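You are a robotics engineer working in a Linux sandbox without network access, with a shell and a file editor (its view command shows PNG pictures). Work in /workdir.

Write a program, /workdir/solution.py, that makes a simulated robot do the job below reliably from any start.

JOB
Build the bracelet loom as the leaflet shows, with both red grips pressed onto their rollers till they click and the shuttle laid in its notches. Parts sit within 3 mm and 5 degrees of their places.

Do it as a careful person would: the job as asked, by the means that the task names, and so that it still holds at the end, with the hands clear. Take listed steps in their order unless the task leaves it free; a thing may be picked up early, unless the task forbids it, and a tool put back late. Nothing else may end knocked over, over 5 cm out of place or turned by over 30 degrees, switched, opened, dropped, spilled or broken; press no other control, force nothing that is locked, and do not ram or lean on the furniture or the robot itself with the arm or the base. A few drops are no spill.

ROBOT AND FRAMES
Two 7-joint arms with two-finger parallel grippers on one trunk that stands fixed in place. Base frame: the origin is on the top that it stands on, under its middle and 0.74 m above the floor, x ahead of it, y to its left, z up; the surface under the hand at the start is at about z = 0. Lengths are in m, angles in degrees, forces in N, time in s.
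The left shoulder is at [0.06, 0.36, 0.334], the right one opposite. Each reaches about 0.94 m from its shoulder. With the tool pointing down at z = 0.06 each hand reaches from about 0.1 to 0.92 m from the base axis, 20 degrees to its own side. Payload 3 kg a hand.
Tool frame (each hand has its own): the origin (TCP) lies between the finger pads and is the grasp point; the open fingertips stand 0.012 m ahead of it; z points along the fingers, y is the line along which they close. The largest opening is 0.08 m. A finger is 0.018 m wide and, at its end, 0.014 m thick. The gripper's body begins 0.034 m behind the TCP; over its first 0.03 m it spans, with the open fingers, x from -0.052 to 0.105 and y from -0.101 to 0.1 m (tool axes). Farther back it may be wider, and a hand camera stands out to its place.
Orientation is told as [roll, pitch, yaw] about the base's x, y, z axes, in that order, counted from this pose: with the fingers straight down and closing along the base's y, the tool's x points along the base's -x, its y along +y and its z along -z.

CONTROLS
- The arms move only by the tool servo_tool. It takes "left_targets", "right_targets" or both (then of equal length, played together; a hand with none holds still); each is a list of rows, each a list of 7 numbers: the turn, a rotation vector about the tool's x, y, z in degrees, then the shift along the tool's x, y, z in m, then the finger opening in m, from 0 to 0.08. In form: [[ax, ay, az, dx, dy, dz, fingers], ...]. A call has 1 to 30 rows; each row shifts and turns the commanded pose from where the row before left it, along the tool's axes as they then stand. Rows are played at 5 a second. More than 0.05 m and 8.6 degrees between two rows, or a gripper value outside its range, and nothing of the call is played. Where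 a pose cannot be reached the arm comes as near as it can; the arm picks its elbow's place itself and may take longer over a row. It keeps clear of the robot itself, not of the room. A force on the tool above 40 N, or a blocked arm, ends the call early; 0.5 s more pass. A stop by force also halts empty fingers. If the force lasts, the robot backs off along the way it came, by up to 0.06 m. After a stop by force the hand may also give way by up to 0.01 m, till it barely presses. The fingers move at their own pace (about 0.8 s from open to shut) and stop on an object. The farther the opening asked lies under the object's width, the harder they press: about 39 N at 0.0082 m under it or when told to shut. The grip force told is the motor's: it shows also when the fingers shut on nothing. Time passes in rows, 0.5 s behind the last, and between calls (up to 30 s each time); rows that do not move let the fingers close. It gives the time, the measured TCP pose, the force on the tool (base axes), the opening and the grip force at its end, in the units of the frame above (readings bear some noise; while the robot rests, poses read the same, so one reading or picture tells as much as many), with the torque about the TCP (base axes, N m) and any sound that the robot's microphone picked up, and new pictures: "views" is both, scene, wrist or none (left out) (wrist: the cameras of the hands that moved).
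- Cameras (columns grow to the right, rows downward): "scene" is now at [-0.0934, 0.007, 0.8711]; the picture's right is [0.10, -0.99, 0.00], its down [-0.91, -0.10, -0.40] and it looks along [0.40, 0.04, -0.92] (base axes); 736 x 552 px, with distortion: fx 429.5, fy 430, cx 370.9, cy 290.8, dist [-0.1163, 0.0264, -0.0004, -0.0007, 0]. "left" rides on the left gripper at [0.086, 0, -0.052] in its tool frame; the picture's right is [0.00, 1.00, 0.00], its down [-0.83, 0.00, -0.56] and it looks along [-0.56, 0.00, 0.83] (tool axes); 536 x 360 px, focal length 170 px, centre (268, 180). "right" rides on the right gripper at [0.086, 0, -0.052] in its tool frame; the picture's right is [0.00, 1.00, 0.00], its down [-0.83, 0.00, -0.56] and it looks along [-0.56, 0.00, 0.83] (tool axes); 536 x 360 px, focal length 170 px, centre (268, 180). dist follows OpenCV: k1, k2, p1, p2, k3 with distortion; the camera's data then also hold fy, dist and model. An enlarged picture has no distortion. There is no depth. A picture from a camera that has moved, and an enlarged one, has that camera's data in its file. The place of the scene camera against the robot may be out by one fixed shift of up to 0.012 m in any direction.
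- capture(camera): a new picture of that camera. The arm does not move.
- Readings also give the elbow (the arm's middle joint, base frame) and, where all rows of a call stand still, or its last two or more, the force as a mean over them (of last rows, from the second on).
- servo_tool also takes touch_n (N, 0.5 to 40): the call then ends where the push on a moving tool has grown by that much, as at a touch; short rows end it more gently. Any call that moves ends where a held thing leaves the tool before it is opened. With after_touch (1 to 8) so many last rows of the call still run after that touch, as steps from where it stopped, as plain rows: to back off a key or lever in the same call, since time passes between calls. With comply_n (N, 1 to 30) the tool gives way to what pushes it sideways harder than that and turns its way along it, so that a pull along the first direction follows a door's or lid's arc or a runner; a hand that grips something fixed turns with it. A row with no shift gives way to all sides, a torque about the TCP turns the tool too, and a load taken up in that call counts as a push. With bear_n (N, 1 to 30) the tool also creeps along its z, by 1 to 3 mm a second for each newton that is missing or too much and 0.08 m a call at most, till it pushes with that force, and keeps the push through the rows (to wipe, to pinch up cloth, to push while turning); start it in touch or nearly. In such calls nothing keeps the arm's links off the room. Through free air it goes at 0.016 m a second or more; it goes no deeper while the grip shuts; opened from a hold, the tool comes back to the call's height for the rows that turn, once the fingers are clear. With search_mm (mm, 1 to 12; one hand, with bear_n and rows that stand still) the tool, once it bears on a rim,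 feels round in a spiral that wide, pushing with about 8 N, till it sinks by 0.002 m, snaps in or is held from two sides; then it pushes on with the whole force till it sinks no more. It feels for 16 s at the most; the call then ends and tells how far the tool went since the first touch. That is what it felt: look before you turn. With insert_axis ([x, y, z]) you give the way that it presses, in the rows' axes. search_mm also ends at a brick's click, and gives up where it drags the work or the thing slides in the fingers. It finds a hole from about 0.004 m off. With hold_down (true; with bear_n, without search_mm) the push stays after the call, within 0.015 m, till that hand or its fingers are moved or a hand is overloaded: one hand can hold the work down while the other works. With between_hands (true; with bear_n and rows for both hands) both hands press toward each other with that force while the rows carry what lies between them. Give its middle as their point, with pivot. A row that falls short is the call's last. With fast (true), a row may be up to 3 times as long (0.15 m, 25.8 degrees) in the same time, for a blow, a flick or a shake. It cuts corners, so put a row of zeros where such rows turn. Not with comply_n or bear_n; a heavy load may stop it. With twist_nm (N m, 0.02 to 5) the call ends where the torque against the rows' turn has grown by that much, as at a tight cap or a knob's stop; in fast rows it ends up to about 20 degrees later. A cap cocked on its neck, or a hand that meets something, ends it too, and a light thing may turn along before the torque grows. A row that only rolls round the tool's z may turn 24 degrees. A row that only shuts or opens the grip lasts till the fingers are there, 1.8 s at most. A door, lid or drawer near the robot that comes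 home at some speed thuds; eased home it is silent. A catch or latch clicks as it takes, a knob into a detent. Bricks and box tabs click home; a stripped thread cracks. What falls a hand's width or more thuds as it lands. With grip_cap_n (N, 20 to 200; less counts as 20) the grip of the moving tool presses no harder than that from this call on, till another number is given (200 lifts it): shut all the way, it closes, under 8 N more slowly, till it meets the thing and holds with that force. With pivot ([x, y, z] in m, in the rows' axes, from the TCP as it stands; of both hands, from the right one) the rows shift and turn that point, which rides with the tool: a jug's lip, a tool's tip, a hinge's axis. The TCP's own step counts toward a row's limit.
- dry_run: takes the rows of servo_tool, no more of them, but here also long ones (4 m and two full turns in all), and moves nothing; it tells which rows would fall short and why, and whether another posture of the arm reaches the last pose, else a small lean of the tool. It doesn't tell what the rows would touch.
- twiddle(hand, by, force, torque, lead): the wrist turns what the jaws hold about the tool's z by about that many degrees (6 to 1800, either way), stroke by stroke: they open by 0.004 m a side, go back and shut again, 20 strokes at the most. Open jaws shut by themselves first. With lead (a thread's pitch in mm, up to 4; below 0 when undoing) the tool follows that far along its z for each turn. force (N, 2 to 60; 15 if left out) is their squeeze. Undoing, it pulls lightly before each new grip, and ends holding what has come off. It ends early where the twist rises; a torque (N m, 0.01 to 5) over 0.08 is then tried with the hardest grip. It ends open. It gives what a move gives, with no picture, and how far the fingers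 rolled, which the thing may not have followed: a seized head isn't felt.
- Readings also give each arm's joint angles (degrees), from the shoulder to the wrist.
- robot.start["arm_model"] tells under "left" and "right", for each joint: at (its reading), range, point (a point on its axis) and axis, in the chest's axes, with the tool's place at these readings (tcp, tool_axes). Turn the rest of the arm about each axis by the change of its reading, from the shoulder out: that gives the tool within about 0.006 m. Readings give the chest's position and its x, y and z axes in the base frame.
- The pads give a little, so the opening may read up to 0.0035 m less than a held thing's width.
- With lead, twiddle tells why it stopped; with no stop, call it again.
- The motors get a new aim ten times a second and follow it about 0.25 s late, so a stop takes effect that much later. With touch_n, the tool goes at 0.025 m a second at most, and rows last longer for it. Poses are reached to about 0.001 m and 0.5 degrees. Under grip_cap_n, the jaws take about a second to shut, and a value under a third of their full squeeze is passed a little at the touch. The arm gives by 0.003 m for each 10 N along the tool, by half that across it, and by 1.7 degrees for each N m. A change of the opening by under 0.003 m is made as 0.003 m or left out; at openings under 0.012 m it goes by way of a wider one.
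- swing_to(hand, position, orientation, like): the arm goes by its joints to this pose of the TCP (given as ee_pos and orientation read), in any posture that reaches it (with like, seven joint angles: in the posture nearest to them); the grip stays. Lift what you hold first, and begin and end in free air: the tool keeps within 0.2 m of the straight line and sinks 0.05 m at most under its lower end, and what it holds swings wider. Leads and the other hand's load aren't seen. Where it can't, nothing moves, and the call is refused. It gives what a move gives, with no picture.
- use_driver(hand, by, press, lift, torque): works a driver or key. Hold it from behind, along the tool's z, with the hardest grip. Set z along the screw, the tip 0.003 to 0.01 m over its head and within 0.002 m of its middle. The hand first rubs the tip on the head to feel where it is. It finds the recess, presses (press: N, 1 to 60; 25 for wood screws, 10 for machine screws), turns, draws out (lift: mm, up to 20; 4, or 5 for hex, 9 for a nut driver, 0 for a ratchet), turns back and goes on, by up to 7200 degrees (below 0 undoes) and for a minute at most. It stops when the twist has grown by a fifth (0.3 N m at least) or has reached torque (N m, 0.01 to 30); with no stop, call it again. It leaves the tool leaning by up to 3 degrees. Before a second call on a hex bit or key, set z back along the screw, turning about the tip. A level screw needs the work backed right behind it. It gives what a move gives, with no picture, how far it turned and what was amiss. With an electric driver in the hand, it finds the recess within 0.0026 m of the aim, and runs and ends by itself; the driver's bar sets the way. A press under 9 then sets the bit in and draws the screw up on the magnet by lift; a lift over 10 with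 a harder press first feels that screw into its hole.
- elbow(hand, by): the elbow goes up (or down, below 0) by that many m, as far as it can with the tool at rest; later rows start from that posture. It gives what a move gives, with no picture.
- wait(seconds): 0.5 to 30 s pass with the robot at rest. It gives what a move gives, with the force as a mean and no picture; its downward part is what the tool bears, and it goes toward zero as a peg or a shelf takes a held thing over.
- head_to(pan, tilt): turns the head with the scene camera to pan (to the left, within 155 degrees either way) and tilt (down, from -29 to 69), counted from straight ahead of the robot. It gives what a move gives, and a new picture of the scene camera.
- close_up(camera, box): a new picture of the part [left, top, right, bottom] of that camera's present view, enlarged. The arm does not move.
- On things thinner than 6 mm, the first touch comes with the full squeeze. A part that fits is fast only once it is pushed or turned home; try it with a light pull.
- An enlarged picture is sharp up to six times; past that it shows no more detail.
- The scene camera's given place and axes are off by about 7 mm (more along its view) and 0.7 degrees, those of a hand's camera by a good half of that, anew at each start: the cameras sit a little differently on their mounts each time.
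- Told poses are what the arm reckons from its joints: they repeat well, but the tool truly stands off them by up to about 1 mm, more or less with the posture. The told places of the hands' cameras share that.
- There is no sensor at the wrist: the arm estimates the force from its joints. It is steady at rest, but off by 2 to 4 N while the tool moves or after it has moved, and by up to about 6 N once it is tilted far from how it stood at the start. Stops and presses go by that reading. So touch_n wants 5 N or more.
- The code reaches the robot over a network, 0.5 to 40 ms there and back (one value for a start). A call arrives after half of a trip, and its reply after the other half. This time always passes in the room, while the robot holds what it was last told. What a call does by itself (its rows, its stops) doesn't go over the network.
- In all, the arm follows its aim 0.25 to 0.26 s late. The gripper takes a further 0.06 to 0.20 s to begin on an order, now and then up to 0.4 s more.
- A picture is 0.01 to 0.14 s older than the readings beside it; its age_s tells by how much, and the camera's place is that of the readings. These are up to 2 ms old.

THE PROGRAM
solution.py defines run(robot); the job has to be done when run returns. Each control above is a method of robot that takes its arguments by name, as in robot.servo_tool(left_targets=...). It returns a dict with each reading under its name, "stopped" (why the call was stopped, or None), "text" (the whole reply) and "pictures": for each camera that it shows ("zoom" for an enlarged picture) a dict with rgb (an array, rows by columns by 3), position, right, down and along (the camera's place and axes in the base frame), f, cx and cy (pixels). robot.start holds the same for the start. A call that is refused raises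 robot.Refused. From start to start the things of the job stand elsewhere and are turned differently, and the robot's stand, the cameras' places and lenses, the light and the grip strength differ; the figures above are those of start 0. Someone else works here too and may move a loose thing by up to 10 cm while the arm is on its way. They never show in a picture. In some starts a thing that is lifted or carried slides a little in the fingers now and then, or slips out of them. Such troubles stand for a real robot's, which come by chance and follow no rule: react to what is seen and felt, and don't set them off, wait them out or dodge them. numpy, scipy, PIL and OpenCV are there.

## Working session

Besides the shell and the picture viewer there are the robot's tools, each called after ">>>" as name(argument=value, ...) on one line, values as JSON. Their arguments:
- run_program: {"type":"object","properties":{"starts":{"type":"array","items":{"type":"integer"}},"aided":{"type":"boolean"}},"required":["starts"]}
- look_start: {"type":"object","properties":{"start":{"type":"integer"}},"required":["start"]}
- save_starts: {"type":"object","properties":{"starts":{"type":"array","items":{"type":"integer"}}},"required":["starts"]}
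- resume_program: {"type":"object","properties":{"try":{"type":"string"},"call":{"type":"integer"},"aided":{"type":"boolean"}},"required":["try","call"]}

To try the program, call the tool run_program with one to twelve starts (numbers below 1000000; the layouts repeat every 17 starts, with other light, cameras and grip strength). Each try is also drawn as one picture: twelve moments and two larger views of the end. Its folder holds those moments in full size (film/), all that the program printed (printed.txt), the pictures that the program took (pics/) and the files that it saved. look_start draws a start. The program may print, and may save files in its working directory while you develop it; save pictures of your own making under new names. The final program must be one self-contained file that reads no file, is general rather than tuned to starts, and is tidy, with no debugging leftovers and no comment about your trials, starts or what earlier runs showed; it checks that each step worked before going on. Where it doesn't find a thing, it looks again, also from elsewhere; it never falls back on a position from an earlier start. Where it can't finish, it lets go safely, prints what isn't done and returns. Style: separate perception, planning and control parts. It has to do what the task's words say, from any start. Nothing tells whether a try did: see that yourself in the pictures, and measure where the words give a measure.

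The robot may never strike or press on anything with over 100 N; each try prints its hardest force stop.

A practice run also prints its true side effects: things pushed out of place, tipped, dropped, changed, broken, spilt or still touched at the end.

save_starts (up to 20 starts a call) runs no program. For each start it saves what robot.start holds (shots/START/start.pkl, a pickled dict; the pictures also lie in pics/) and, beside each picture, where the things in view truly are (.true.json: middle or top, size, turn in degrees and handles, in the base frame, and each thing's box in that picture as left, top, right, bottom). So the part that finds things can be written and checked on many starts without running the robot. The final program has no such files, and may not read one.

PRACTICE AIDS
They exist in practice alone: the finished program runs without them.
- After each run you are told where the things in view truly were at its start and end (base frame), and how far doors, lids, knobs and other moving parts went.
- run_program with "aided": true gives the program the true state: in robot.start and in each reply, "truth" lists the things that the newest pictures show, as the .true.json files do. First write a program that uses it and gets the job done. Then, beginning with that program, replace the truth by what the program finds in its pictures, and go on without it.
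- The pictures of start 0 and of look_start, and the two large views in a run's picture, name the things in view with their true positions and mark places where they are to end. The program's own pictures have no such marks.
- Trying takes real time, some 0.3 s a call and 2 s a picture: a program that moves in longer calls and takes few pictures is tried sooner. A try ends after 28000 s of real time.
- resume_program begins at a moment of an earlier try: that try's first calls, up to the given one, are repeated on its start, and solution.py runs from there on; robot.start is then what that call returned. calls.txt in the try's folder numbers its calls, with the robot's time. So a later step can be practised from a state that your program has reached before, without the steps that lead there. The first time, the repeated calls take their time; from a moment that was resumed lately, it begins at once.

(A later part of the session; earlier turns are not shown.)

```bash
cd /workdir; cat dev/p2_perception.py
```

```text
# ======================================================================================
# Perception
# ======================================================================================

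# A colour is a stroke in the plane of log(red/green) and log(blue/green), counted from the
# table's colour: its two ends and its width.
COLOURS = {
    "wood": ((0.29, -0.35), (0.47, -0.70), 0.10),
    "brown": ((0.36, -0.20), (0.62, -0.55), 0.10),
    "red": ((0.62, -0.12), (1.25, -0.26), 0.15),
    "pink": ((0.55, 0.06), (0.75, 0.17), 0.14),
    "teal": ((-0.32, -0.03), (-0.85, -0.04), 0.18),
    "white": ((0.14, -0.16), (0.24, -0.29), 0.09),
    "steel": ((0.0, 0.0), (0.2, -0.15), 0.15),
    "any": ((0.0, 0.0), (0.1, 0.0), 10.0),
}
# How far a pose may be off before a fit: along its own x, y, z in mm, then round them in degrees.
ON_TABLE = (10, 10, 0.5, 0.05, 0.05, 5)
FIRM_IN_HAND, SLID_IN_HAND = (1, 0.8, 1, 0.2, 0.5, 0.3), (10, 0.8, 10, 0.3, 15, 0.4)
IN_SEAT, ON_AXLE = (1.5, 1, 1, 1.5, 1, 1), (4, 1, 1, 20, 1, 1)
FREE = (10, 10, 10, 10, 10, 10)
HAND_MOUNT, SCENE_MOUNT = (5, 5, 5, 0.6, 0.6, 0.6), (6, 6, 8, 0.5, 0.5, 0.5)
ARM_PLAY, CAMERA_PLAY = (0.5, 0.5, 0.5, 0.04, 0.04, 0.04), (2, 2, 2, 0.2, 0.2, 0.2)
# How far from its expected place an edge is looked for, round by round.
COARSE = (20 * MM, 12 * MM, 7 * MM)
FINE = (5 * MM, 2.5 * MM, 1.2 * MM, 0.8 * MM)


def ramp(value, start, end):
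    """Runs from 0 at start to 1 at end."""
    return np.clip((value - start) / (end - start), 0, 1)


def chroma(rgb):
    logs = np.log(rgb.astype(np.float32) + 4)
    return logs[..., ::2] - logs[..., 1:2]


def table_chroma(rgb):
    """The table is the bluest large thing in view, which gives a camera's colour cast."""
    values = chroma(cv2.GaussianBlur(rgb, (0, 0), 2)).reshape(-1, 2)
    blueness = values[:, 1] - values[:, 0]
    low, high = np.percentile(blueness, (82, 97))
    return np.median(values[(blueness >= low) & (blueness <= high)], axis=0)


class Frame:
    """A pose relative to a parent, which is another frame, a hand's name or None."""

    def __init__(self, local, parent=None):
        self.local, self.parent = local, parent

    def expected(self):
        """The local pose that a fit keeps near to."""
        return self.local

    def pose(self, tools=None):
        if self.parent is None:
            return self.local
        outer = tools[self.parent] if self.parent in HANDS else self.parent.pose(tools)
        return outer @ self.local

    def chain(self):
        return [self] + (self.parent.chain() if isinstance(self.parent, Frame) else [])


class Correction(Frame):
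    """How a camera or a held part truly sits against its reckoned pose."""

    def __init__(self, parent=None):
        super().__init__(np.eye(4), parent)

    def expected(self):
        return np.eye(4)


class Body(Frame):
    """A frame that carries a shape."""

    def __init__(self, shape, local=None, parent=None):
        super().__init__(local, parent)
        self.shape = shape


def told_pose(picture, camera, state):
    """Where the robot reckons a camera to be."""
    if camera in HANDS:
        return state.tools[camera] @ HAND_CAMERA
    axes = np.array([picture["right"], picture["down"], picture["along"]]).T
    return make_pose(Rotation.from_matrix(axes).as_matrix(), picture["position"])


def window_round(picture, points):
    """The part of a camera's picture that holds points, which are given in the camera's frame."""
    flat = points[:, :2] / np.maximum(points[:, 2:], 0.01)
    if picture.get("dist") is not None:
        square = dot(flat, flat)[:, None].clip(max=2)
        flat = flat * (1 + picture["dist"][0] * square + picture["dist"][1] * square ** 2)
    size = np.array(picture["rgb"].shape[1::-1])
    pixels = (flat * picture["f"] + (picture["cx"], picture["cy"])).clip(0, size)
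    half = size * np.clip((np.ptp(pixels, axis=0) / size).max(), 1 / 6, 1) / 2
    middle = ((pixels.min(axis=0) + pixels.max(axis=0)) / 2).clip(half, size - half)
    return np.r_[middle - half, middle + half].round().astype(int).tolist()


def padded(shape, pose, margin):
    """Corners of a box that holds a posed shape with a margin to spare."""
    return apply(pose, box(*zip(shape.low - margin, shape.high + margin)) / MM)


class View:
    """A picture without distortion, with its camera and the robot's state at that moment."""

    def __init__(self, picture, camera, mount, cast, state):
        rgb = picture["rgb"]
        self.focal = picture["f"]
        self.centre = np.array([picture["cx"], picture["cy"]]) - 0.5
        if picture.get("dist") is not None:
            pinhole = np.diag([self.focal, self.focal, 1.0])
            pinhole[:2, 2] = self.centre
            lens = pinhole.copy()
            lens[1, 1] = picture["fy"]
            rgb = cv2.undistort(rgb, lens, np.asarray(picture["dist"], float), None, pinhole)
        self.image = cv2.GaussianBlur(rgb.astype(np.float32), (0, 0), 0.8)
        self.size = np.array(rgb.shape[1::-1])
        self.told = told_pose(picture, camera, state)
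        self.mount, self.play, self.state = mount, Correction(), state
        self._chroma, self._likeness = chroma(self.image) - cast, {}
        self.covered = self._robot_mask()

    def pose(self):
        return self.told @ self.play.local @ self.mount.local

    def project(self, points):
        seen = apply(inverse(self.pose()), points)
        return seen[..., :2] / np.maximum(seen[..., 2:], 1e-3) * self.focal + self.centre

    def scale(self, place):
        """Pixels to the metre at a place."""
        return self.focal / np.linalg.norm(place - self.pose()[:3, 3])

    def on_plane(self, pixels, height):
        """Where the rays through pixels meet a level plane."""
        camera, flat = self.pose(), (np.asarray(pixels) - self.centre) / self.focal
        rays = np.concatenate([flat, np.ones_like(flat[..., :1])], axis=-1) @ camera[:3, :3].T
        return camera[:3, 3] + rays * (height - camera[2, 3]) / np.minimum(rays[..., 2:], -1e-6)

    def likeness(self, colour):
        """How much each pixel looks like a colour, from 0 to 1."""
        if colour not in self._likeness:
            start, end, width = (np.float32(value) for value in COLOURS[colour])
            stroke, offset = end - start, self._chroma - start
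            share = np.clip(offset @ stroke / (stroke @ stroke), 0, 1)
            miss = np.linalg.norm(offset - share[..., None] * stroke, axis=-1)
            self._likeness[colour] = ramp(miss, width, width / 2).astype(np.float32)
        return self._likeness[colour]

    def outline(self, corners):
        return cv2.convexHull(self.project(corners).clip(-1e4, 1e4).astype(np.float32))[:, 0]

    def _robot_mask(self):
        """Pixels that show the robot rather than the table."""
        mask = np.zeros(self.size[::-1], np.uint8)
        to_camera = inverse(self.pose())
        for hand in HANDS:
            balls = arm_balls(hand, joint_frames(hand, self.state.joints[hand]))
            for ball, radius in zip(apply(to_camera, balls)[1:], BALL_RADII[1:]):
                if ball[2] > 1.5 * radius:
                    corners = apply(self.pose(), ball + radius * ROUND)
                    cv2.fillConvexPoly(mask, self.outline(corners).round().astype(np.int32), 1)
        return mask

    def gripper_solids(self):
        tools, openings = self.state.tools, self.state.openings
        return [solid for hand in HANDS
                for solid in [(PALM, tools[hand]), *finger_solids(tools[hand], openings[hand])]]


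ROUND = unit(box((-1, 0, 1), (-1, 0, 1), (-1, 0, 1)))


class Edges:
    """The edges of a body that a view should show, and the evidence for them in the picture."""

    STEP = 0.75

    def __init__(self, view, body, others):
        self.view, self.body = view, body
        shape, pose = body.shape, body.pose(view.state.tools)
        eye = view.pose()[:3, 3]
        sight = unit(apply(inverse(pose), eye) - shape.edge_points)
        first, second = shape.edge_normals
        facing = np.stack([dot(first, sight), dot(second, sight)])
        # A flat face that is seen at a grazing angle mirrors the room and has no colour of its own.
        rim = (facing - np.where(dot(first, second) < 0.3, 0.1, 0)).prod(axis=0) < 0
        crease = (facing.min(axis=0) > 0.15) & (dot(first, second) < 0.3)
        across = np.cross(shape.edge_directions, sight)
        chosen = (rim | crease) & (np.linalg.norm(across, axis=1) > 0.25)
        across = unit(across * np.sign(dot(across, first + second))[:, None])
        inset = (first + second) / (1 + dot(first, second))[:, None]
        points = shape.edge_points + (rim * shape.bevel)[:, None] * (across - inset)

        world = apply(pose, shape.edge_points)
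        pixels = view.project(world)
        chosen &= ((pixels > 4) & (pixels < view.size - 5)).all(axis=1)
        index = np.flatnonzero(chosen)
        index = index[view.covered[tuple(pixels[index].round().astype(int).T[::-1])] == 0]
        solids = [(other.shape, other.pose(view.state.tools)) for other in others if other is not body]
        for solid, place in [(shape, pose), *solids, *view.gripper_solids()]:
            local = inverse(place)
            index = index[~solid.hides(apply(local, eye), apply(local, world[index]))]
        self.points, self.across, self.rim = points[index], across[index], rim[index]
        self.directions, self.colours = shape.edge_directions[index], shape.edge_colours[index]

    def scan(self, reach):
        """Scores, along the normal of each edge point, how much the picture looks like that edge."""
        view, pose = self.view, self.body.pose(self.view.state.tools)
        self.world = apply(pose, self.points)
        self.seen = apply(inverse(view.pose()), self.world)
        self.scale = view.focal / np.maximum(self.seen[:, 2], 0.01)
        self.pixels = view.project(self.world)
        along = unit(view.project(apply(pose, self.points + MM * self.directions)) - self.pixels)
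        outward = view.project(apply(pose, self.points + MM * self.across)) - self.pixels
        self.normals = unit(outward - along * dot(outward, along)[:, None])
        self.reach = np.clip(reach * self.scale, 2, 50)
        count = int(self.reach.max() / self.STEP) + 8
        self.offsets = np.arange(-count, count + 1) * self.STEP
        grid = np.float32(self.pixels[:, None] + self.offsets[:, None] * self.normals[:, None])

        def sample(image):
            return cv2.remap(image, grid, None, cv2.INTER_LINEAR, borderMode=cv2.BORDER_REPLICATE)

        profile = sample(view.image)
        self.slope = np.linalg.norm(gaussian_filter1d(profile, 1.2, axis=1, order=1), axis=-1)
        contrast = self.slope / (gaussian_filter1d(profile.mean(axis=-1), 4, axis=1) + 40)
        likeness = np.zeros(grid.shape[:2], np.float32)
        for colour in np.unique(self.colours):
            likeness[self.colours == colour] = sample(view.likeness(colour))[self.colours == colour]
        likeness = gaussian_filter1d(likeness, 1.5, axis=1)
        inside, outside = np.roll(likeness, 5, axis=1), np.roll(likeness, -5, axis=1)
        plausible = inside * np.where(self.rim[:, None], 1 - 0.5 * outside, 0.5 * outside)
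        peaks = (self.slope >= np.roll(self.slope, 1, 1)) & (self.slope > np.roll(self.slope, -1, 1))
        peaks &= np.abs(self.offsets) <= self.reach[:, None]
        self.scores = peaks * plausible * contrast ** 2 / (contrast ** 2 + 0.025 ** 2)

    def match(self, expected):
        """Offset in pixels and score of the best edge near an expected offset, for each point."""
        nearness = np.exp(-2 * ((self.offsets - expected[:, None]) / self.reach[:, None]) ** 2)
        best = (self.scores * nearness).argmax(axis=1).clip(1, len(self.offsets) - 2)
        rows = np.arange(len(best))
        before, at, after = (self.slope[rows, best + k] for k in (-1, 0, 1))
        fine = 0.5 * (after - before) / np.maximum(2 * at - before - after, 1e-6)
        return self.offsets[best] + self.STEP * fine.clip(-1, 1), self.scores[rows, best]

    def jacobians(self):
        """How each point moves along its normal when one of the frames under it is moved."""
        view = self.view
        depth = -dot(self.normals, self.seen[:, :2] / self.seen[:, 2:])
        pull = np.c_[self.normals, depth] * self.scale[:, None]
        camera = -np.c_[pull, np.cross(self.seen, pull)]
        found = {view.mount: camera, view.play: camera}
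        for frame in self.body.chain():
            pose = frame.pose(view.state.tools)
            local = pull @ view.pose()[:3, :3].T @ pose[:3, :3]
            found[frame] = np.c_[local, np.cross(apply(inverse(pose), self.world), local)]
        return found


def visible_edges(views, bodies, others):
    edges = [Edges(view, body, others) for view in views for body in bodies]
    return [edge for edge in edges if len(edge.points) > 3]


def fit(views, bodies, spreads, others=(), reaches=FINE):
    """Adjusts frames until the edges of the bodies lie on the edges in the pictures.

    spreads tells for each frame to adjust how far it may be off; others may hide the bodies.
    """
    columns = {frame: slice(6 * k, 6 * k + 6) for k, frame in enumerate(spreads)}
    before = [inverse(frame.expected()) for frame in spreads]
    units = np.repeat([MM, np.radians(1)], 3)
    stiffness = np.concatenate([(np.array(spread) * units) ** -2.0 for spread in spreads.values()])
    for reach in reaches:
        terms = []
        for edges in visible_edges(views, bodies, others):
            edges.scan(reach)
            jacobian = np.zeros((len(edges.points), len(stiffness)))
            for frame, block in edges.jacobians().items():
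                if frame in columns:
                    jacobian[:, columns[frame]] = block
            terms.append((edges, jacobian))
        drift = np.concatenate([to_twist(back @ frame.local) for back, frame in zip(before, spreads)])
        step = np.zeros(len(stiffness))
        for tolerance in (1.0, 0.6, 0.4, 0.3):
            normal, gradient = np.diag(stiffness), -stiffness * drift
            for edges, jacobian in terms:
                expected = jacobian @ step
                offsets, scores = edges.match(expected)
                variance = 8 * (0.3 ** 2 + (0.12 * MM * edges.scale) ** 2)
                miss = (offsets - expected) / (tolerance * edges.reach)
                weighted = jacobian.T * (scores ** 2 / variance / (1 + miss ** 2) ** 2)
                normal, gradient = normal + weighted @ jacobian, gradient + weighted @ offsets
            step = np.linalg.solve(normal, gradient)
        for frame, column in columns.items():
            frame.local = frame.local @ from_twist(step[column])


def agreement(views, bodies, others=()):
    """The share of the bodies' visible edges that the pictures bear out, from 0 to 1."""
    found = total = 0.0
    for edges in visible_edges(views, bodies, others):
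        edges.scan(0.8 * MM)
        weights = np.where(edges.rim, 1, 0.5)
        found += ramp(edges.scores.max(axis=1) / weights, 0.1, 0.4) @ weights
        total += weights.sum()
    return found / (total + 4)


WORK_AREA = np.array([(0.0, -0.75), (0.66, 0.7)])


def silhouette(view, shape, pose, colour=None, corner=(0, 0), size=None):
    """Mask of a shape, or of its pieces of one colour, in a window of the picture."""
    mask = np.zeros((view.size if size is None else size)[::-1], np.uint8)
    for corners, piece_colour in zip(shape.pieces, shape.colours):
        if colour in (None, piece_colour):
            outline = (view.outline(apply(pose, corners)) - corner) * 16
            cv2.fillConvexPoly(mask, outline.round().astype(np.int32), 1, shift=4)
    return mask


class ColourSearch:
    """Looks for a kind of part anywhere on the table by the patch of colour that it would show."""

    RING = 3

    def __init__(self, view, kind, known):
        self.view, self.kind = view, kind
        self.unseen = view.covered > 0
        solids = [(body.shape, body.pose(view.state.tools)) for body in known]
        for shape, pose in solids + view.gripper_solids():
            if apply(inverse(view.pose()) @ pose, shape.corners)[:, 2].min() > 0.01:
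                self.unseen |= silhouette(view, shape, pose) > 0
        self.likeness = np.where(self.unseen, np.float32(0.2), view.likeness(kind.colour))

    def _scores(self, pose, slack):
        """How well the patch fits for each shift of up to slack pixels; 1 is perfect."""
        pixels = self.view.project(apply(pose, self.kind.shape.corners))
        corner = np.floor(pixels.min(axis=0)).astype(int) - self.RING - 2
        size = np.ceil(pixels.max(axis=0)).astype(int) + self.RING + 3 - corner
        if (size > 2 * self.view.size).any():
            return np.zeros((2 * slack + 1, 2 * slack + 1), np.float32)
        patch = silhouette(self.view, self.kind.shape, pose, self.kind.colour, corner, size)
        whole = silhouette(self.view, self.kind.shape, pose, None, corner, size)
        ring = cv2.dilate(whole, None, iterations=self.RING + 1) - cv2.dilate(whole, None)
        inner = patch * cv2.blur(np.float32(patch), (3, 3)) ** 3
        kernel = np.float32(inner / max(inner.sum(), 1) - 0.7 * ring / max(ring.sum(), 1))
        window = cv2.warpAffine(self.likeness, np.c_[np.eye(2), slack - corner].astype(float),
                                tuple((size + 2 * slack).tolist()), flags=cv2.INTER_NEAREST,
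                                borderValue=0.2)
        return cv2.matchTemplate(window, kernel, cv2.TM_CCORR)

    def slide(self, pose, slack):
        """The best score near a pose, and the pose shifted there."""
        _, score, _, place = cv2.minMaxLoc(self._scores(pose, slack))
        middle = apply(pose, self.kind.shape.middle)
        there = self.view.on_plane(self.view.project(middle) + place - slack, middle[2])
        return score, moved(pose, there - middle)

    def is_gone(self, pose):
        """True if the place is in plain view and does not show the part."""
        patch = silhouette(self.view, self.kind.shape, pose, self.kind.colour) > 0
        return patch.any() and self.unseen[patch].mean() < 0.25 and self.slide(pose, 2)[0] < 0.3

    def _blobs(self):
        """Middle pixel and half size of each patch of the colour that lies in the work area."""
        _, _, stats, _ = cv2.connectedComponentsWithStats(np.uint8(self.likeness > 0.5))
        for left, top, width, height, area in stats[1:]:
            pixel = np.array([left + width / 2, top + height / 2])
            place = self.view.on_plane(pixel, 0.02)
            scale = self.view.scale(place)
            inside = (WORK_AREA[0] < place[:2]).all() and (place[:2] < WORK_AREA[1]).all()
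            if inside and area > max(12, (0.25 * self.kind.shape.radius * scale) ** 2):
                yield pixel, min(60, max(width, height) // 2 + 2)

    def best_turn(self, pixel, slack, lie, yaws=range(0, 360, 10)):
        """Score and pose of the best match near a pixel, for one way to lie."""
        centre = self.kind.shape.middle
        middle = apply(lie, centre)

        def placed(place, yaw):
            return shift(*place[:2]) @ turn("z", yaw) @ shift(*-middle[:2]) @ lie

        place = self.view.on_plane(pixel, middle[2])
        for narrower in (3, 1, 0):
            trials = [(*self.slide(placed(place, yaw), slack), yaw) for yaw in yaws]
            score, pose, yaw = max(trials, key=lambda trial: trial[0])
            place, yaws, slack = apply(pose, centre), yaw + narrower * np.arange(-2, 3), 4
        return score, pose

    def candidates(self, least=0.33):
        """Scores and poses of what may be the part, the likeliest first."""
        found = [self.best_turn(pixel, slack, lie)
                 for pixel, slack in self._blobs() for lie in self.kind.lies]
        return sorted((hit for hit in found if hit[0] > least), key=lambda hit: -hit[0])
```

```bash
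cd /workdir; cat dev/p2b_world.py dev/p5_job.py dev/zdebug.py
```

```text
class Part(Body):
    """A part of the kit: loose on the table, held in a hand, or seated in the loom."""

    def __init__(self, kind, local, parent=None):
        super().__init__(kind.shape, local, parent)
        self.kind, self.seat, self.clicked = kind, None, False

    def awaits_click(self):
        return self.kind is GRIP and not self.clicked

    def rests(self):
        """The rest that the part is in: a plate can only stand on its edge if one holds it."""
        stands = self.kind.rest and np.allclose(self.local[2], self.kind.lies[0][2], atol=0.01)
        return [Body(self.kind.rest, self.local, self.parent)] if stands else []


def levelled(pose):
    return shift(*pose[:2, 3]) @ turn("z", heading(pose[:3, 0]))


def half_turned(shape, pose):
    """The pose turned end for end about the upright through the shape's middle."""
    middle = shift(*apply(pose, shape.middle))
    return middle @ turn("z", 180) @ inverse(middle) @ pose


def nearest_twin(kind, pose, other):
    """Of the poses in which a part looks as it does at pose, the one that is nearest to other."""
    return min((pose @ twin for twin in kind.twins), key=lambda twin: separation(twin, other)[1])


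def mismatch(kind, pose, other):
    return separation(nearest_twin(kind, pose, other), other)


def sits_in(seat, pose):
    """True if a part at a pose in the loom's frame is in a seat; a grip need only be on its axle."""
    miss = to_twist(inverse(seat.pose) @ nearest_twin(seat.kind, pose, seat.pose))
    angle = np.degrees(np.linalg.norm(miss[4 if seat.kind in (ROLLER, GRIP) else 3:]))
    if seat.kind is GRIP:
        return abs(miss[0]) < seat.depth and np.linalg.norm(miss[1:3]) < 5 * MM and angle < 25
    return np.linalg.norm(miss[:3]) < 2.7 * MM and angle < 4.5


class World:
    """What is known about the things on the table, and where a hand has got stuck."""

    def __init__(self):
        self.base = None
        self.parts, self.rests, self.furniture, self.snags = [], [], [], []
        self.holds = {hand: Correction(hand) for hand in HANDS}
        self.widths = {}

    def bodies(self, *without):
        everything = [self.base, *self.parts, *self.rests, *self.furniture]
        return [body for body in everything if body and body not in without]

    def loose(self, kind=None):
        return [part for part in self.parts if part.parent is None and kind in (None, part.kind)]

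    def seated(self, kind=None):
        return [part for part in self.parts if part.seat and kind in (None, part.kind)]

    def held(self, hand):
        return next((part for part in self.parts if part.parent is self.holds[hand]), None)

    def missing(self):
        return [kind for kind, count in KIT
                for _ in range(count - sum(part.kind is kind for part in self.parts))]

    def open_seats(self):
        return [seat for seat in SEATS if all(part.seat is not seat for part in self.parts)]

    def due_seats(self):
        seats = self.open_seats()
        return [seat for seat in seats if seat.kind is seats[0].kind]

    def in_hand(self, hand):
        """The pose of the held part in the tool's frame."""
        return self.holds[hand].local @ self.held(hand).local

    def grasp(self, hand):
        return Pinch(inverse(self.in_hand(hand)), self.widths[hand], 0)

    def add(self, part):
        self.parts.append(part)
        self.rests += part.rests()

    def forget(self, part):
        self.parts.remove(part)

    def grab(self, hand, part, in_hand, width):
        self.holds[hand].local, self.widths[hand] = np.eye(4), width
        part.parent, part.local, part.seat = self.holds[hand], in_hand, None

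    def lay(self, part, pose):
        """Notes where a part has come to rest, which may be one of the due seats."""
        part.parent, part.local, part.seat = None, pose, None
        local = inverse(self.base.local) @ pose
        for seat in self.open_seats():
            if seat.kind is part.kind and sits_in(seat, local):
                short = min(0, (inverse(seat.pose) @ local)[0, 3]) if part.awaits_click() else 0
                part.parent, part.local, part.seat = self.base, seat.pose @ shift(x=short), seat
        part.clicked &= part.seat is not None

    def fit_loom(self, views, reaches=FINE, without=None):
        """Fits the loom as the first view has it, and the other views to that; returns the agreement."""
        bodies = [self.base, *(part for part in self.seated() if part is not without)]
        self.base.local = levelled(self.base.local)
        spreads = {self.base: ON_TABLE} | {view.play: CAMERA_PLAY for view in views[1:]}
        fit(views, bodies, spreads, self.bodies(), reaches)
        return agreement(views, bodies, self.bodies())

    def _track(self, views, part, frame, steady, astray):
        """Fits a part as if it had stayed put and, unless that does well, as if it had moved.

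        Returns the agreement, and whether a move explains the pictures clearly better.
        """
        start, trials = frame.expected(), []
        for spread, reaches in ((steady, FINE), (astray, FINE), (astray, COARSE + FINE)):
            frame.local = start
            fit(views, [part], {frame: spread}, self.bodies(), reaches)
            trials.append((agreement(views, [part], self.bodies()), spread is astray, frame.local))
            if trials[-1][0] > 0.85:
                break
        log("track", part.kind.name, *[(round(float(t[0]), 2), tw(inverse(start) @ t[2])) for t in trials])
        score, has_moved, frame.local = max(trials, key=lambda trial: trial[0] - 0.12 * trial[1])
        return score, has_moved

    def fit_held(self, views, hand):
        """Fits how a part sits in a hand, where it may have slid; returns the agreement."""
        part = self.held(hand)
        score, has_slid = self._track(views, part, self.holds[hand], FIRM_IN_HAND, SLID_IN_HAND)
        if has_slid:
            log("SLID")
            self.grab(hand, part, self.in_hand(hand), self.widths[hand])
        return score

    def fit_seated(self, views, part):
        """The agreement and the fitted pose of a part that should be in its seat."""
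        self.fit_loom(views, without=part)
        seated = part.local
        score, _ = self._track(views, part, part, ON_AXLE if part.kind in (ROLLER, GRIP) else IN_SEAT, FREE)
        pose, part.local = part.pose(), seated
        return score, pose

    def try_lying(self, view, kind, pose, others):
        """How well a part that lies about at a pose fits a view, and its fitted pose."""
        footing, eye = Frame(shift(*pose[:2, 3])), view.pose()[:3, 3]
        part = Part(kind, inverse(footing.local) @ pose, footing)
        others = others + part.rests()
        depth_error = 6 * np.linalg.norm(pose[:3, 3] - eye) ** 2
        fit([view], [part], {footing: (10, 10, 0.3 + depth_error, 0.05, 0.05, 5)}, others)
        sight = part.pose()[:3, 3] - eye
        place = levelled(moved(footing.local, -sight * footing.local[2, 3] / sight[2]))
        return agreement([view], [part], others), place @ part.local

    def identify(self, view, kind, place, slack, others):
        """Score and pose of the best fit of a part that lies on the table near a place."""
        search, scale = ColourSearch(view, kind, others), view.scale(place)
        hits = [search.best_turn(view.project(place), int(slack * scale) + 2, lie) for lie in kind.lies]
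        poses = [pose for score, pose in hits if score > max(hit[0] for hit in hits) - 0.2]
        poses += [search.slide(half_turned(kind.shape, pose), int(0.02 * scale))[1] for pose in poses
                  if mismatch(kind, pose, half_turned(kind.shape, pose))[1] > 1]
        return max((self.try_lying(view, kind, pose, others) for pose in poses), key=lambda t: t[0])


# ======================================================================================
# The job
# ======================================================================================

class Builder:
    """Works through the leaflet, always doing what is due by what it last saw."""

    def __init__(self, robot):
        self.rig, self.world = Rig(robot), World()
        self.arms = Arms(self.rig, self.world)
        self.eyes = Lookout(self.rig, self.arms, self.world)
        self.hands = Hands(self.rig, self.arms, self.eyes, self.world)
        self.site, self.slides = None, 0

    def choose_site(self):
        world = self.world
        small = [part for part in world.loose() if not part.kind.rest]
        things = [(body.shape, body.local) for body in world.bodies(world.base, *small, *world.loose(SIDE))]
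        sites = list(plan_sites(things, [(part.shape, part.local) for part in small], world.base.local))
        for site in sites:
            for grip, seat in zip(world.loose(GRIP), (seat for seat in SEATS if seat.kind is GRIP)):
                rooms = rooms_among(things + loom_solids(site.end, SEATS[:SEATS.index(seat)]))
                route = plan_route(rooms, all_holds(rooms, GRIP, grip.local), seat, site.end)
                site.cost += (route.cost if route else DEAD_END_COST) / 2
        self.site = cheapest(sites)
        log("sites", [(round(site.cost, 1), tw(inverse(site.start) @ site.end)) for site in sites])
        world.base.local = self.site.start

    def set_aside(self, rooms, kind, holds):
        seat = next(seat for seat in SEATS if seat.kind is kind)
        loom = loom_solids(self.site.end, SEATS[:SEATS.index(seat)])
        onward = all_holds(rooms_among(loom), kind, self.site.end @ seat.pose, seat.entry(self.site.end))
        return plan_staging(rooms, kind, holds, onward, loom)

    def deliver(self, hand, seats):
        """Brings the part in a hand a step nearer to one of the seats, or else sets it aside."""
        world, rooms, kind = self.world, self.arms.rooms(), self.world.held(hand).kind
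        holds = [Hold(hand, world.grasp(hand), None, 0)] if self.eyes.measure_hold(hand) else []
        route = cheapest(plan_route(rooms, holds, seat, world.base.local) for seat in seats if seat.kind is kind)
        route = route or self.set_aside(rooms, kind, holds)
        log("deliver", kind.name, hand, route and (round(float(route.cost), 1), "lean", round(lean(route.place.tool)) if route.place else None, "stage" * (route.stage is not None)))
        if not route:
            self.hands.let_go(hand)
        elif route.handover:
            self.hands.hand_over(hand, route.handover)
        elif route.stage is not None:
            self.hands.put_down(hand, route.place, route.stage)
        else:
            self.hands.insert(hand, route.seat, route.place)

    def fit_next(self, seats):
        """Takes the part that suits one of the seats best, bearing in mind what is then left."""
        world, kind, routes = self.world, seats[0].kind, {}
        for part in world.loose(kind):
            rooms = self.arms.rooms(part)
            holds = all_holds(rooms, kind, part.local)
            routes |= {(part, seat): plan_route(rooms, holds, seat, world.base.local) for seat in seats}

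        def cost_with_rest(pair):
            rest = [route.cost if route else 2 * DEAD_END_COST
                    for other, route in routes.items() if not set(other) & set(pair)]
            return routes[pair].cost + 0.9 * min(rest, default=0)

        if not any(routes.values()):
            raise Setback(f"no {kind.name} can be taken")
        part, seat = min((pair for pair in routes if routes[pair]), key=cost_with_rest)
        hold = routes[part, seat].first
        log("=====", seat.name, hold.hand, round(routes[part, seat].cost, 1), "lean", round(lean(hold.station.tool)))
        self.hands.take(part, hold)
        self.deliver(hold.hand, [seat])

    def clear_away(self, part):
        rooms = self.arms.rooms(part)
        route = self.set_aside(rooms, part.kind, all_holds(rooms, part.kind, part.local))
        if not route:
            raise Setback(f"the {part.kind.name} cannot be moved out of the way")
        log("===== clear", part.kind.name)
        self.hands.take(part, route.first)
        self.deliver(route.first.hand, [])

    def slide_loom(self):
        world, end, options = self.world, self.site.end, []
        for part in world.loose():
            if not part.kind.rest and in_the_way([(part.shape, part.local)], world.base.local, end):
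                return self.clear_away(part)
        rooms = self.arms.rooms(world.base, *world.seated())
        for side in world.seated(SIDE):
            route = plan_carry(rooms, SIDE, all_holds(rooms, SIDE, side.pose()), end @ side.local)
            options += [(route, side)] if route else []
        log("===== slide")
        self.slides += 1
        if options:
            route, side = min(options, key=lambda option: option[0].cost)
            self.hands.slide_loom(side, route, end)

    def press_home(self, grip):
        seat = self.world.base.local @ grip.seat.pose
        plan = next(plan_squeezes(self.arms.rooms(), grip.pose(), seat), None)
        if not plan:
            raise Setback(f"the hands cannot get at the {grip.seat.name}")
        log("===== squeeze", grip.seat.name, round(plan.cost, 1))
        self.hands.squeeze(grip, plan)

    def check_all(self):
        """Looks the finished loom over from several sides."""
        world = self.world
        views = self.eyes.views_of(padded(BASE.shape, moved(world.base.local, 0.04 * UP), 0.04), (0, 0))
        self.arms.park()
        for part in world.seated():
            self.eyes.inspect(part, views)

    def advance(self):
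        """Does the next thing that is due; returns False when nothing is left."""
        world = self.world
        if not world.base:
            self.arms.park()
            self.eyes.calibrate()
            self.eyes.anchor_scene_camera()
        self.eyes.survey()
        if not self.site or not world.seated() and separation(world.base.local, self.site.start)[0] > 0.01:
            self.choose_site()
        checkpoint(self)
        holders = [hand for hand in HANDS if world.held(hand)]
        waiting = [part for part in world.seated() if part.awaits_click()]
        seats = world.due_seats()
        off_site = SLIDE / 3 < separation(world.base.local, self.site.end)[0] < 1.3 * SLIDE
        if holders:
            self.deliver(holders[0], seats)
        elif waiting:
            self.press_home(waiting[0])
        elif not seats:
            self.check_all()
            return False
        elif seats[0].kind is ROLLER and off_site and self.slides < 3:
            self.slide_loom()
        else:
            self.fit_next(seats)
        return True

    def recover(self):
        """Gets the hands clear after a setback."""
        rig, world = self.rig, self.world
        rig.rest()
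        for hand in HANDS:
            if self.hands.is_empty(hand):
                if world.held(hand):
                    world.forget(world.held(hand))
            elif not world.held(hand) and rig.finger_aims[hand] == 0:
                rig.fingers(hand, min(WIDEST, rig.opening(hand) + 0.012))
            self.arms.rise(hand, 0.16, touch_n=2 * TOUCH)

    def build(self):
        for hand in HANDS:
            self.arms.rise(hand, 0.36)
        setbacks = 0
        for _ in range(60):
            try:
                if not self.advance():
                    return
            except Setback as setback:
                print(f"Setback: {setback}"[:90])
                log("SETBACK", setback)
                setbacks += 1
                if setbacks > 5:
                    break
                self.recover()
        print("Not done:", ", ".join(seat.name for seat in self.world.open_seats()))


def run(robot):
    Builder(robot).build()


# ---- dev only ----
import pickle as _pk, time as _time, traceback as _tb
from PIL import Image as _Image
np.set_printoptions(suppress=True,linewidth=250,precision=3)
_LOG=open('log.txt','w'); _T0=_time.time(); _N=[0,0]; _B=[]
def log(*a): print(*a,file=_LOG,flush=True)
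def tw(T): t=to_twist(T); return np.r_[t[:3]*1000,np.degrees(t[3:])].round(2)
_call0=Rig._call
def _call(self,control,**k):
    _N[0]+=1
    try: r=_call0(self,control,**k)
    except Setback as e: log(f'  #{_N[0]}',control,'REFUSED',e); raise
    h=k.get('hand') or ('left' if 'left_targets' in k else 'right' if 'right_targets' in k else None)
    o={a:b for a,b in k.items() if not a.endswith('targets') and a not in('hand','position','orientation','like')}
    extra={a:b for a,b in r.items() if not a.startswith(('stopped','left_','right_','chest','head ','left joints','right joints')) and a not in('stopped','text','time_s','pictures','truth','taken')}
    if h and 'left_ee_pos' in r:
        log(f'  #{_N[0]} t{r["time_s"]}',control,h,len(k.get(h+'_targets',[])),o or '',r[h+'_ee_pos'],r[h+'_orientation'],'F',r[h+'_force'],'M',r[h+'_ft_torque'],'g',r[h+'_finger_gap'],'dq%.0f'%np.abs(self.joints(h)-k['like']).max() if 'like' in k else '','STOP '+r['stopped'].replace('; the commanded pose now lies on the row\'s line, as far along as the tool got','').replace('the force on the tool changed by as much as was asked','touch') if r['stopped'] else '',extra or '')
    elif extra and control!='close_up': log(f'  #{_N[0]}',control,extra)
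    if r.get('truth'): self.truth=r['truth']
    return r
Rig._call=_call
_view0=View.__init__
def _view(self,picture,camera,mount,cast,state):
    _view0(self,picture,camera,mount,cast,state); _N[1]+=1; self.id=_N[1]; self.camera=camera
    p=dict(picture); p['rgb']=cv2.imencode('.jpg',p['rgb'],[cv2.IMWRITE_JPEG_QUALITY,97,cv2.IMWRITE_JPEG_SAMPLING_FACTOR,cv2.IMWRITE_JPEG_SAMPLING_FACTOR_444])[1]
    with open('views.pkl','ab') as f: _pk.dump((self.id,p,camera,mount.local,cast,vars(state)),f)
    b=_B[0]
    with open('worlds.pkl','ab') as f: _pk.dump((self.id,snapshot(b) if b.world.base else None,getattr(b.rig,'truth',None)),f)
    log(f'  #{_N[0]} view',self.id,camera)
View.__init__=_view
def overlay(view,bodies,others=(),s=1.5,reach=0.001):
    im=cv2.resize(view.image.clip(0,255).astype('u1'),None,fx=s,fy=s,interpolation=cv2.INTER_CUBIC)
    for e in visible_edges([view],bodies,others):
        e.scan(reach); o,sc=e.match(np.zeros(len(e.points)))
        for p,c,r in zip(e.pixels,sc,e.rim):
            cv2.circle(im,tuple((((p+.5)*s-.5)*4).round().astype(int).tolist()),2,((0,255,0) if r else (0,255,255)) if c>(.25 if r else .12) else (255,0,0) if r else (255,128,0),-1,cv2.LINE_AA,2)
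    return im
def show(views,bodies,world):
    for v in views: _Image.fromarray(overlay(v,bodies,world.bodies())).save(f'o{v.id:03d}.jpg',quality=90)
def snapshot(b):
    w=b.world; name=lambda p: None if p.parent is None else 'base' if p.parent is w.base else p.parent.parent
    d=dict(base=w.base.local,site=b.site and vars(b.site),snags=w.snags,widths=w.widths,parts=[(p.kind.name,p.local,name(p),p.seat and p.seat.name,p.clicked) for p in w.parts],rests=[(r.shape is SIDE.rest,r.local) for r in w.rests],leaf=w.furniture[0].local,
      holds={h:f.local for h,f in w.holds.items()},mounts={c:m.local for c,m in b.eyes.mounts.items()},casts=b.eyes.casts,aims=b.rig.aims,fa=b.rig.finger_aims,
      pics={c:dict(p,rgb=np.broadcast_to(np.uint8(0),p['rgb'].shape[:2]+(0,))) for c,p in b.eyes.pictures.items()},n=_N[0])
    return d
def checkpoint(b):
    _pk.dump(snapshot(b),open(f'ck{_N[0]}.pkl','wb')); log('CHECKPOINT',_N[0],'cpu',round(_time.process_time()))
def restore(b,d):
    w=b.world; K={k.name:k for k,_ in KIT}; w.base=Body(BASE.shape,d['base']); w.furniture=[Body(LEAFLET.shape,d['leaf'])]
    w.parts=[Part(K[k],T,None if p is None else w.base if p=='base' else w.holds[p]) for k,T,p,*_ in d['parts']]
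    for p,r in zip(w.parts,d['parts']): p.seat=next((s for s in SEATS if s.name==r[3]),None); p.clicked=r[4]
    b.site=d['site'] and Site(**d['site']); w.snags=d.get('snags',[]); w.widths=d['widths']
    w.rests=[Body(SIDE.rest if s else COMB.rest,T) for s,T in d['rests']]
    for h in HANDS: w.holds[h].local=d['holds'][h]
    b.eyes.mounts={c:Correction() for c in d['mounts']}
    for c in d['mounts']: b.eyes.mounts[c].local=d['mounts'][c]
    b.eyes.casts=d['casts']; b.eyes.pictures=d['pics']; b.rig.aims=d['aims']; b.rig.finger_aims=d['fa']; _N[0]=d['n']
#END
_look0=Lookout.__init__
def _look(self,rig,arms,world):
    if 'CK' in globals(): self.rig,self.arms,self.world=rig,arms,world
    else: _look0(self,rig,arms,world)
Lookout.__init__=_look
_init0=Builder.__init__
def _init(self,robot):
    _B[:]=[self]; _init0(self,robot)
    if 'CK' in globals():
        restore(self,CK); r=self.arms.rise; self.arms.rise=lambda h,z: z<.3 and r(h,z)
Builder.__init__=_init
```

```bash
cd /workdir; sed -n 1,330p dev/p3_planning.py
```

```text
# ======================================================================================
# Planning
# ======================================================================================

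HOVER = 0.07
PARKED = np.array([-12.0, -35.0, 0.0, 140.0, 0.0, 75.0, -45.0])
AMPLE = 0.03
STAND_OFF = 6 * MM
ROOMY = np.array([0.028, 0.02])
SLIDE = 0.042
REGRASP_COST, DEAD_END_COST = 3, 15
SHARING_GAP, HANDOVER_SPARE, HANDOVER_STROKE = 0.008, 0.02, 0.06
MEETING_PLACES = ((0.33, 0, 0.17), (0.26, 0, 0.2), (0.33, 0, 0.26))
CLEARING = np.array([0.42, 0.0])


class Setback(Exception):
    """A step did not work; it may work after another look."""


class Snag(Setback):
    """A step did not work because of where a hand went; another way may do better."""


def gap(solids, obstacles):
    """The least distance between two sets of posed shapes, counted up to AMPLE."""
    least = AMPLE
    for (a, pose_a), (b, pose_b) in itertools.product(solids, obstacles):
        offset = pose_a[:3, 3] - pose_b[:3, 3]
        if offset @ offset > (a.radius + b.radius + AMPLE) ** 2:
            continue
        relative = inverse(pose_b) @ pose_a
        corners = apply(relative, a.corners)
        if max((corners.min(axis=0) - b.high).max(), (b.low - corners.max(axis=0)).max()) > least:
            continue
        for one, other, pose in ((a, b, relative), (b, a, inverse(relative))):
            points = apply(pose, one.probes)
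            points = points[((points > other.low - least) & (points < other.high + least)).all(axis=1)]
            if len(points):
                least = min(least, other.distance(points).min())
        if least < 0:
            break
    return least


def lowest(solids):
    return min(apply(pose, shape.corners)[:, 2].min() for shape, pose in solids)


def lean(tool):
    """The angle between the fingers and straight down."""
    return np.degrees(np.arccos(np.clip(-tool[2, 2], -1, 1)))


def hand_solids(tool):
    return [(PALM, tool), (CAMERA_BODY, tool)]


def gripper_solids(tool, opening, load=()):
    """The gripper at a pose, with a load that is posed in the tool's frame."""
    return hand_solids(tool) + finger_solids(tool, opening) + [(shape, tool @ pose) for shape, pose in load]


def cheapest(plans):
    return min(filter(None, plans), key=lambda plan: plan.cost, default=None)


def shortest_route(costs, is_clear, verdicts):
    """The cheapest chain of clear links from node 0 to node 1; links are only tested when needed."""
    for (a, b), clear in verdicts.items():
        costs[a, b] = costs[b, a] = costs[a, b] if clear else np.inf
    for _ in range(1500):
        lengths, before = dijkstra(costs, indices=1, return_predecessors=True)
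        if np.isinf(lengths[0]):
            break
        route = [0]
        while route[-1] != 1:
            route.append(before[route[-1]])
        for a, b in itertools.pairwise(route):
            verdicts[a, b] = verdicts.get((a, b)) or is_clear(a, b)
            if not verdicts[a, b]:
                costs[a, b] = costs[b, a] = np.inf
                break
        else:
            return route
    return None


def discomfort(joints):
    """A cost for postures that are near a joint's end, twisted, stretched or folded up."""
    room = np.minimum(joints - JOINT_LOW, JOINT_HIGH - joints)
    cramped = 3 * ramp(room, np.array([30, 25, 30, 10, 30, 15, 30]), 0) ** 2 + 1e3 * (room < 2.5)
    twisted = (joints / np.array([110, 130, 110, np.inf, 130, np.inf, np.inf])) ** 2
    elbow = joints[..., 3]
    stretched = 3 * ramp(elbow, 65, 30) ** 2 + 1e3 * (elbow < 36)
    folded = 3 * ramp(elbow - 9 * ramp(abs(joints[..., 2]), 60, 10), 160, 168)
    return (cramped + twisted).sum(axis=-1) + stretched + folded


def nearest_posture(hand, tool, joints, within=45):
    options = postures(hand, tool)
    options = options[(discomfort(options) < 1e3) & (np.abs(options - joints).max(axis=1) < within)]
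    return min(options, key=lambda option: np.linalg.norm(option - joints), default=None)


def look_pose(target, yaw, tilt, distance):
    """A tool pose whose camera sees the target a little above the fingers."""
    tool = turn("z", yaw) @ FINGERS_DOWN @ turn("y", tilt)
    return moved(tool, target - apply(tool @ HAND_CAMERA, distance * np.array([0, -0.15, 0.99])))


@dataclass
class Station:
    """A tool pose to work at, and the posture above it from which it is reached."""
    tool: np.ndarray
    joints: np.ndarray
    hover_joints: np.ndarray
    opening: float
    cost: float


class Room:
    """What one arm has to keep clear of: things on the table, the robot and its other arm."""

    def __init__(self, hand, things, other_joints=PARKED, other_opening=WIDEST, snags=()):
        self.hand, self.things = hand, things
        self.snags = [tool for snagged, tool in snags if snagged == hand]
        frames = joint_frames(OTHER[hand], other_joints)
        self.other_balls = arm_balls(OTHER[hand], frames)
        self.robot = [(TRUNK, np.eye(4)), *gripper_solids(frames[-1], other_opening)]
        self._stations = {}

    def gripper_gap(self, tool, opening, load=()):
        """Clearance of the gripper and its load from the things."""
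        solids = gripper_solids(tool, opening, load)
        height = lowest(solids)
        return height if height < 0 else min(height, gap(solids, self.things))

    def links_gap(self, joints):
        """Clearance of the links from everything."""
        balls = arm_balls(self.hand, joint_frames(self.hand, joints))
        radii = BALL_RADII[:, None] + BALL_RADII
        own = np.linalg.norm(balls[:, None] - balls, axis=-1) - radii
        other = np.linalg.norm(balls[:, None] - self.other_balls, axis=-1) - radii
        links, sizes = balls[ELBOW_BALLS], BALL_RADII[ELBOW_BALLS]
        gaps = [own[WRIST_BALLS, STAND_BALLS].min(), other.min(), (links[:, 2] - sizes).min()]
        for shape, pose in self.things + self.robot:
            gaps.append(self._ball_gap(shape, pose, links, sizes))
        return min(gaps)

    def arm_gap(self, joints, opening, load=()):
        """Clearance of the links from everything, and of the gripper from the robot."""
        frames = joint_frames(self.hand, joints)
        solids = gripper_solids(frames[-1], opening, load)
        before_wrist = slice(WRIST_BALLS.start - 1)
        centres = np.vstack([arm_balls(self.hand, frames)[before_wrist], self.other_balls])
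        radii = np.r_[BALL_RADII[before_wrist], BALL_RADII]
        gaps = [self._ball_gap(shape, pose, centres, radii) for shape, pose in solids]
        return min(*gaps, gap(solids, self.robot), self.links_gap(joints))

    @staticmethod
    def _ball_gap(shape, pose, centres, radii):
        local = apply(inverse(pose), centres)
        rough = np.linalg.norm(local - local.clip(shape.low, shape.high), axis=1) - radii
        if rough.min() > AMPLE:
            return AMPLE
        return np.maximum(rough, shape.distance(local) - radii).min()

    def clear_postures(self, tool, opening, load=(), margin=0.008, tries=8):
        """Postures at a tool pose that touch nothing, the easiest first."""
        options = postures(self.hand, tool)
        costs = discomfort(options)
        for _ in range(tries):
            if not len(costs) or costs.min() >= 1e3:
                return
            joints = options[costs.argmin()]
            costs[np.abs(options - joints).max(axis=1) < 20] = np.inf
            if self.arm_gap(joints, opening, load) >= margin:
                yield joints

    def free_posture(self, tool, opening=WIDEST, load=()):
        if self.gripper_gap(tool, opening, load) < 0.02:
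            return None
        return next(self.clear_postures(tool, opening, load, margin=0.02), None)

    def station(self, tool, width, entry=(0, 0, 0)):
        """A way to take or leave a thing of some width at a tool pose, or None.

        The tool comes straight down to the pose shifted by entry, and goes on from there.
        """
        key = (*(tool[:3].ravel() * 2000).round(), width, *entry)
        if key not in self._stations:
            self._stations[key] = self._find_station(tool, width, np.array(entry))
        return self._stations[key]

    def _find_station(self, tool, width, entry):
        way = [tool] + [moved(tool, entry + UP * HOVER * share) for share in (0, 0.3, 0.6, 1)]
        height = lowest(gripper_solids(tool, width or 0))
        if height < 1.5 * MM or not (discomfort(postures(self.hand, tool)) < 1e3).any():
            return None
        body_gap = gap([solid for pose in way for solid in hand_solids(pose)], self.things)
        if body_gap < 2 * MM:
            return None
        for spare, margin in ((22, 4), (14, 3), (9, 2), (6, 0.5)):
            opening = min(WIDEST, width + spare * MM) if width else 0
            if all(gap(finger_solids(pose, opening), self.things) >= margin * MM for pose in way):
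                break
        else:
            return None
        for joints in self.clear_postures(tool, opening):
            hover = nearest_posture(self.hand, way[-1], joints)
            if hover is not None and self.arm_gap(hover, opening) >= 0.008:
                tight = ramp(spare, 22, 0) + ramp(body_gap, 8 * MM, 0) + ramp(height, 3.5 * MM, 2 * MM)
                tight += 3 * ramp(self.arm_gap(joints, opening), AMPLE, 0.008) ** 2
                cost = (discomfort(joints) + discomfort(hover)) / 2 + tight + self.wariness(tool)
                return Station(tool, joints, hover, opening, cost)
        return None

    def wariness(self, tool):
        """A cost for going where the hand has got stuck before."""
        return sum(ramp(distance, 0.06, 0.02) * (1 + 2 * ramp(angle, 30, 0))
                   for distance, angle in (separation(tool, snag) for snag in self.snags))

    def path(self, start, goal, opening, load, effort):
        """Postures to swing through, ending with the goal, such that nothing is touched; or None.

        An effort of 1 tries the straight way only, 2 also plain detours, 3 also random ones.
        """
        def clearances(joints):
            tool = joint_frames(self.hand, joints)[-1]
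            return np.array([self.gripper_gap(tool, opening, load), self.arm_gap(joints, opening, load)])

        def is_clear(a, b):
            steps = np.linspace(stops[a], stops[b], int(np.abs(stops[b] - stops[a]).max() / 2) + 3)
            needed = np.minimum(needs.get(a, ROOMY), needs.get(b, ROOMY))
            if any((clearances(joints) < needed).any() for joints in random.permutation(steps[1:-1])):
                return False
            places = np.array([joint_frames(self.hand, joints)[-1][:3, 3] for joints in steps])
            bulge = np.linalg.norm(places - np.linspace(places[0], places[-1], len(steps)), axis=1)
            return bulge.max() < 0.14 and places[:, 2].min() > places[[0, -1], 2].min() - 0.03

        random, stops, verdicts = np.random.default_rng(0), [start, goal], {}
        needs = {end: np.minimum(ROOMY, clearances(stops[end]) - 4 * MM) for end in (0, 1)}
        scattered = (centre + random.normal(0, spread, 7) for centre in (start, goal, (start + goal) / 2)
                     for spread in np.linspace(5, 35, 80))
        for stopovers in ((), self._stopovers(start, goal), scattered)[:effort]:
            stops += [joints for joints in stopovers
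                      if discomfort(joints) < 8 and (clearances(joints) >= ROOMY).all()]
            places = [joint_frames(self.hand, joints)[-1][:3, 3] for joints in stops]
            route = shortest_route(0.7 + cdist(stops, stops) / 100 + cdist(places, places) / 0.2,
                                   is_clear, verdicts)
            if route:
                return [stops[index] for index in route[1:]]
        return None

    def _stopovers(self, start, goal):
        """Postures above and beside the straight way between two postures, and on the way to parking."""
        yield PARKED
        for a, b, count in ((start, goal, 6), (start, PARKED, 3), (goal, PARKED, 3)):
            ends = [joint_frames(self.hand, joints)[-1][:3, 3] for joints in (a, b)]
            for joints, place in zip(np.linspace(a, b, count), np.linspace(*ends, count)):
                tool = make_pose(joint_frames(self.hand, joints)[-1][:3, :3], place)
                inward = unit(np.r_[CLEARING - place[:2], 0])
                for up, aside in ((0.04, 0), (0.1, 0), (0.04, 0.05), (0.12, 0.09)):
                    stop = nearest_posture(self.hand, moved(tool, up * UP + aside * inward), joints)
                    if stop is not None:
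                        yield stop


def plan_looks(room, target, asides, distance=0.25):
    """Postures from which a camera sees a target from different sides, each shifted by an aside."""
    chosen = []
    for aside in asides:
        options = []
        for yaw, tilt in itertools.product(range(-180, 180, 30), (0, 20)):
            joints = room.free_posture(look_pose(target, yaw, tilt, distance) @ shift(y=aside))
            if joints is not None:
                alike = sum(3 * ramp(abs((yaw - other + 180) % 360 - 180), 100, 0) for other, _ in chosen)
                options.append((discomfort(joints) + tilt / 40 + alike, yaw, joints))
        if options:
            chosen.append(min(options, key=lambda option: option[0])[1:])
    return sorted((joints for _, joints in chosen), key=lambda joints: joints[6])


def plan_watch(rooms, points, worker):
    """A posture from which a camera sees points past the working tool and across it, or None."""
    options, target = [], points.mean(axis=0)
    for yaw, tilt, distance in itertools.product(range(-180, 180, 15), (-35, -20, -5), (0.3, 0.36)):
        tool = look_pose(target, yaw, tilt, distance)
        eye = (tool @ HAND_CAMERA)[:3, 3]
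        hidden = np.any([shape.hides(apply(inverse(pose), eye), apply(inverse(pose), points))
                         for shape, pose in hand_solids(worker) + rooms[0].things], axis=0)
        options.append((10 * distance + 8 * hidden.mean() - 4 * abs(unit(target - eye) @ worker[:3, 1]), tool))
    for _, tool in sorted(options, key=lambda option: option[0]):
        joints = rooms[0].free_posture(tool)
        if joints is not None and all(room.arm_gap(joints, WIDEST) > 0.025 for room in rooms):
            return joints
    return None


@dataclass
class Hold:
    """How a hand holds a part at a station."""
    hand: str
    grasp: Pinch
    station: Station
    cost: float


def is_workable(tool):
    return lean(tool) < 62 and abs(tool[2, 1]) < 0.55


def lean_cost(tool):
    return (lean(tool) / 30) ** 2 + 4 * tool[2, 1] ** 2


@functools.cache
def grasps_of(kind):
    """Every pinch of a kind at every tilt at which the hand stays clear of the part itself."""
    found = {}
    for pinch, quarter, tilt, flip, back in itertools.product(
            kind.pinches, turns("y", 4), kind.tilts, turns("z", 2), kind.stand_backs):
        grasp = pinch.pose @ quarter @ turn("y", tilt) @ flip @ shift(z=-back * MM)
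        if gap(hand_solids(grasp), [(kind.shape, np.eye(4))]) > 6 * MM:
            for twin in kind.twins:
                key = tuple((twin @ grasp * 2000).round().ravel())
                found.setdefault(key, Pinch(twin @ grasp, pinch.width, pinch.cost + back / 10))
```

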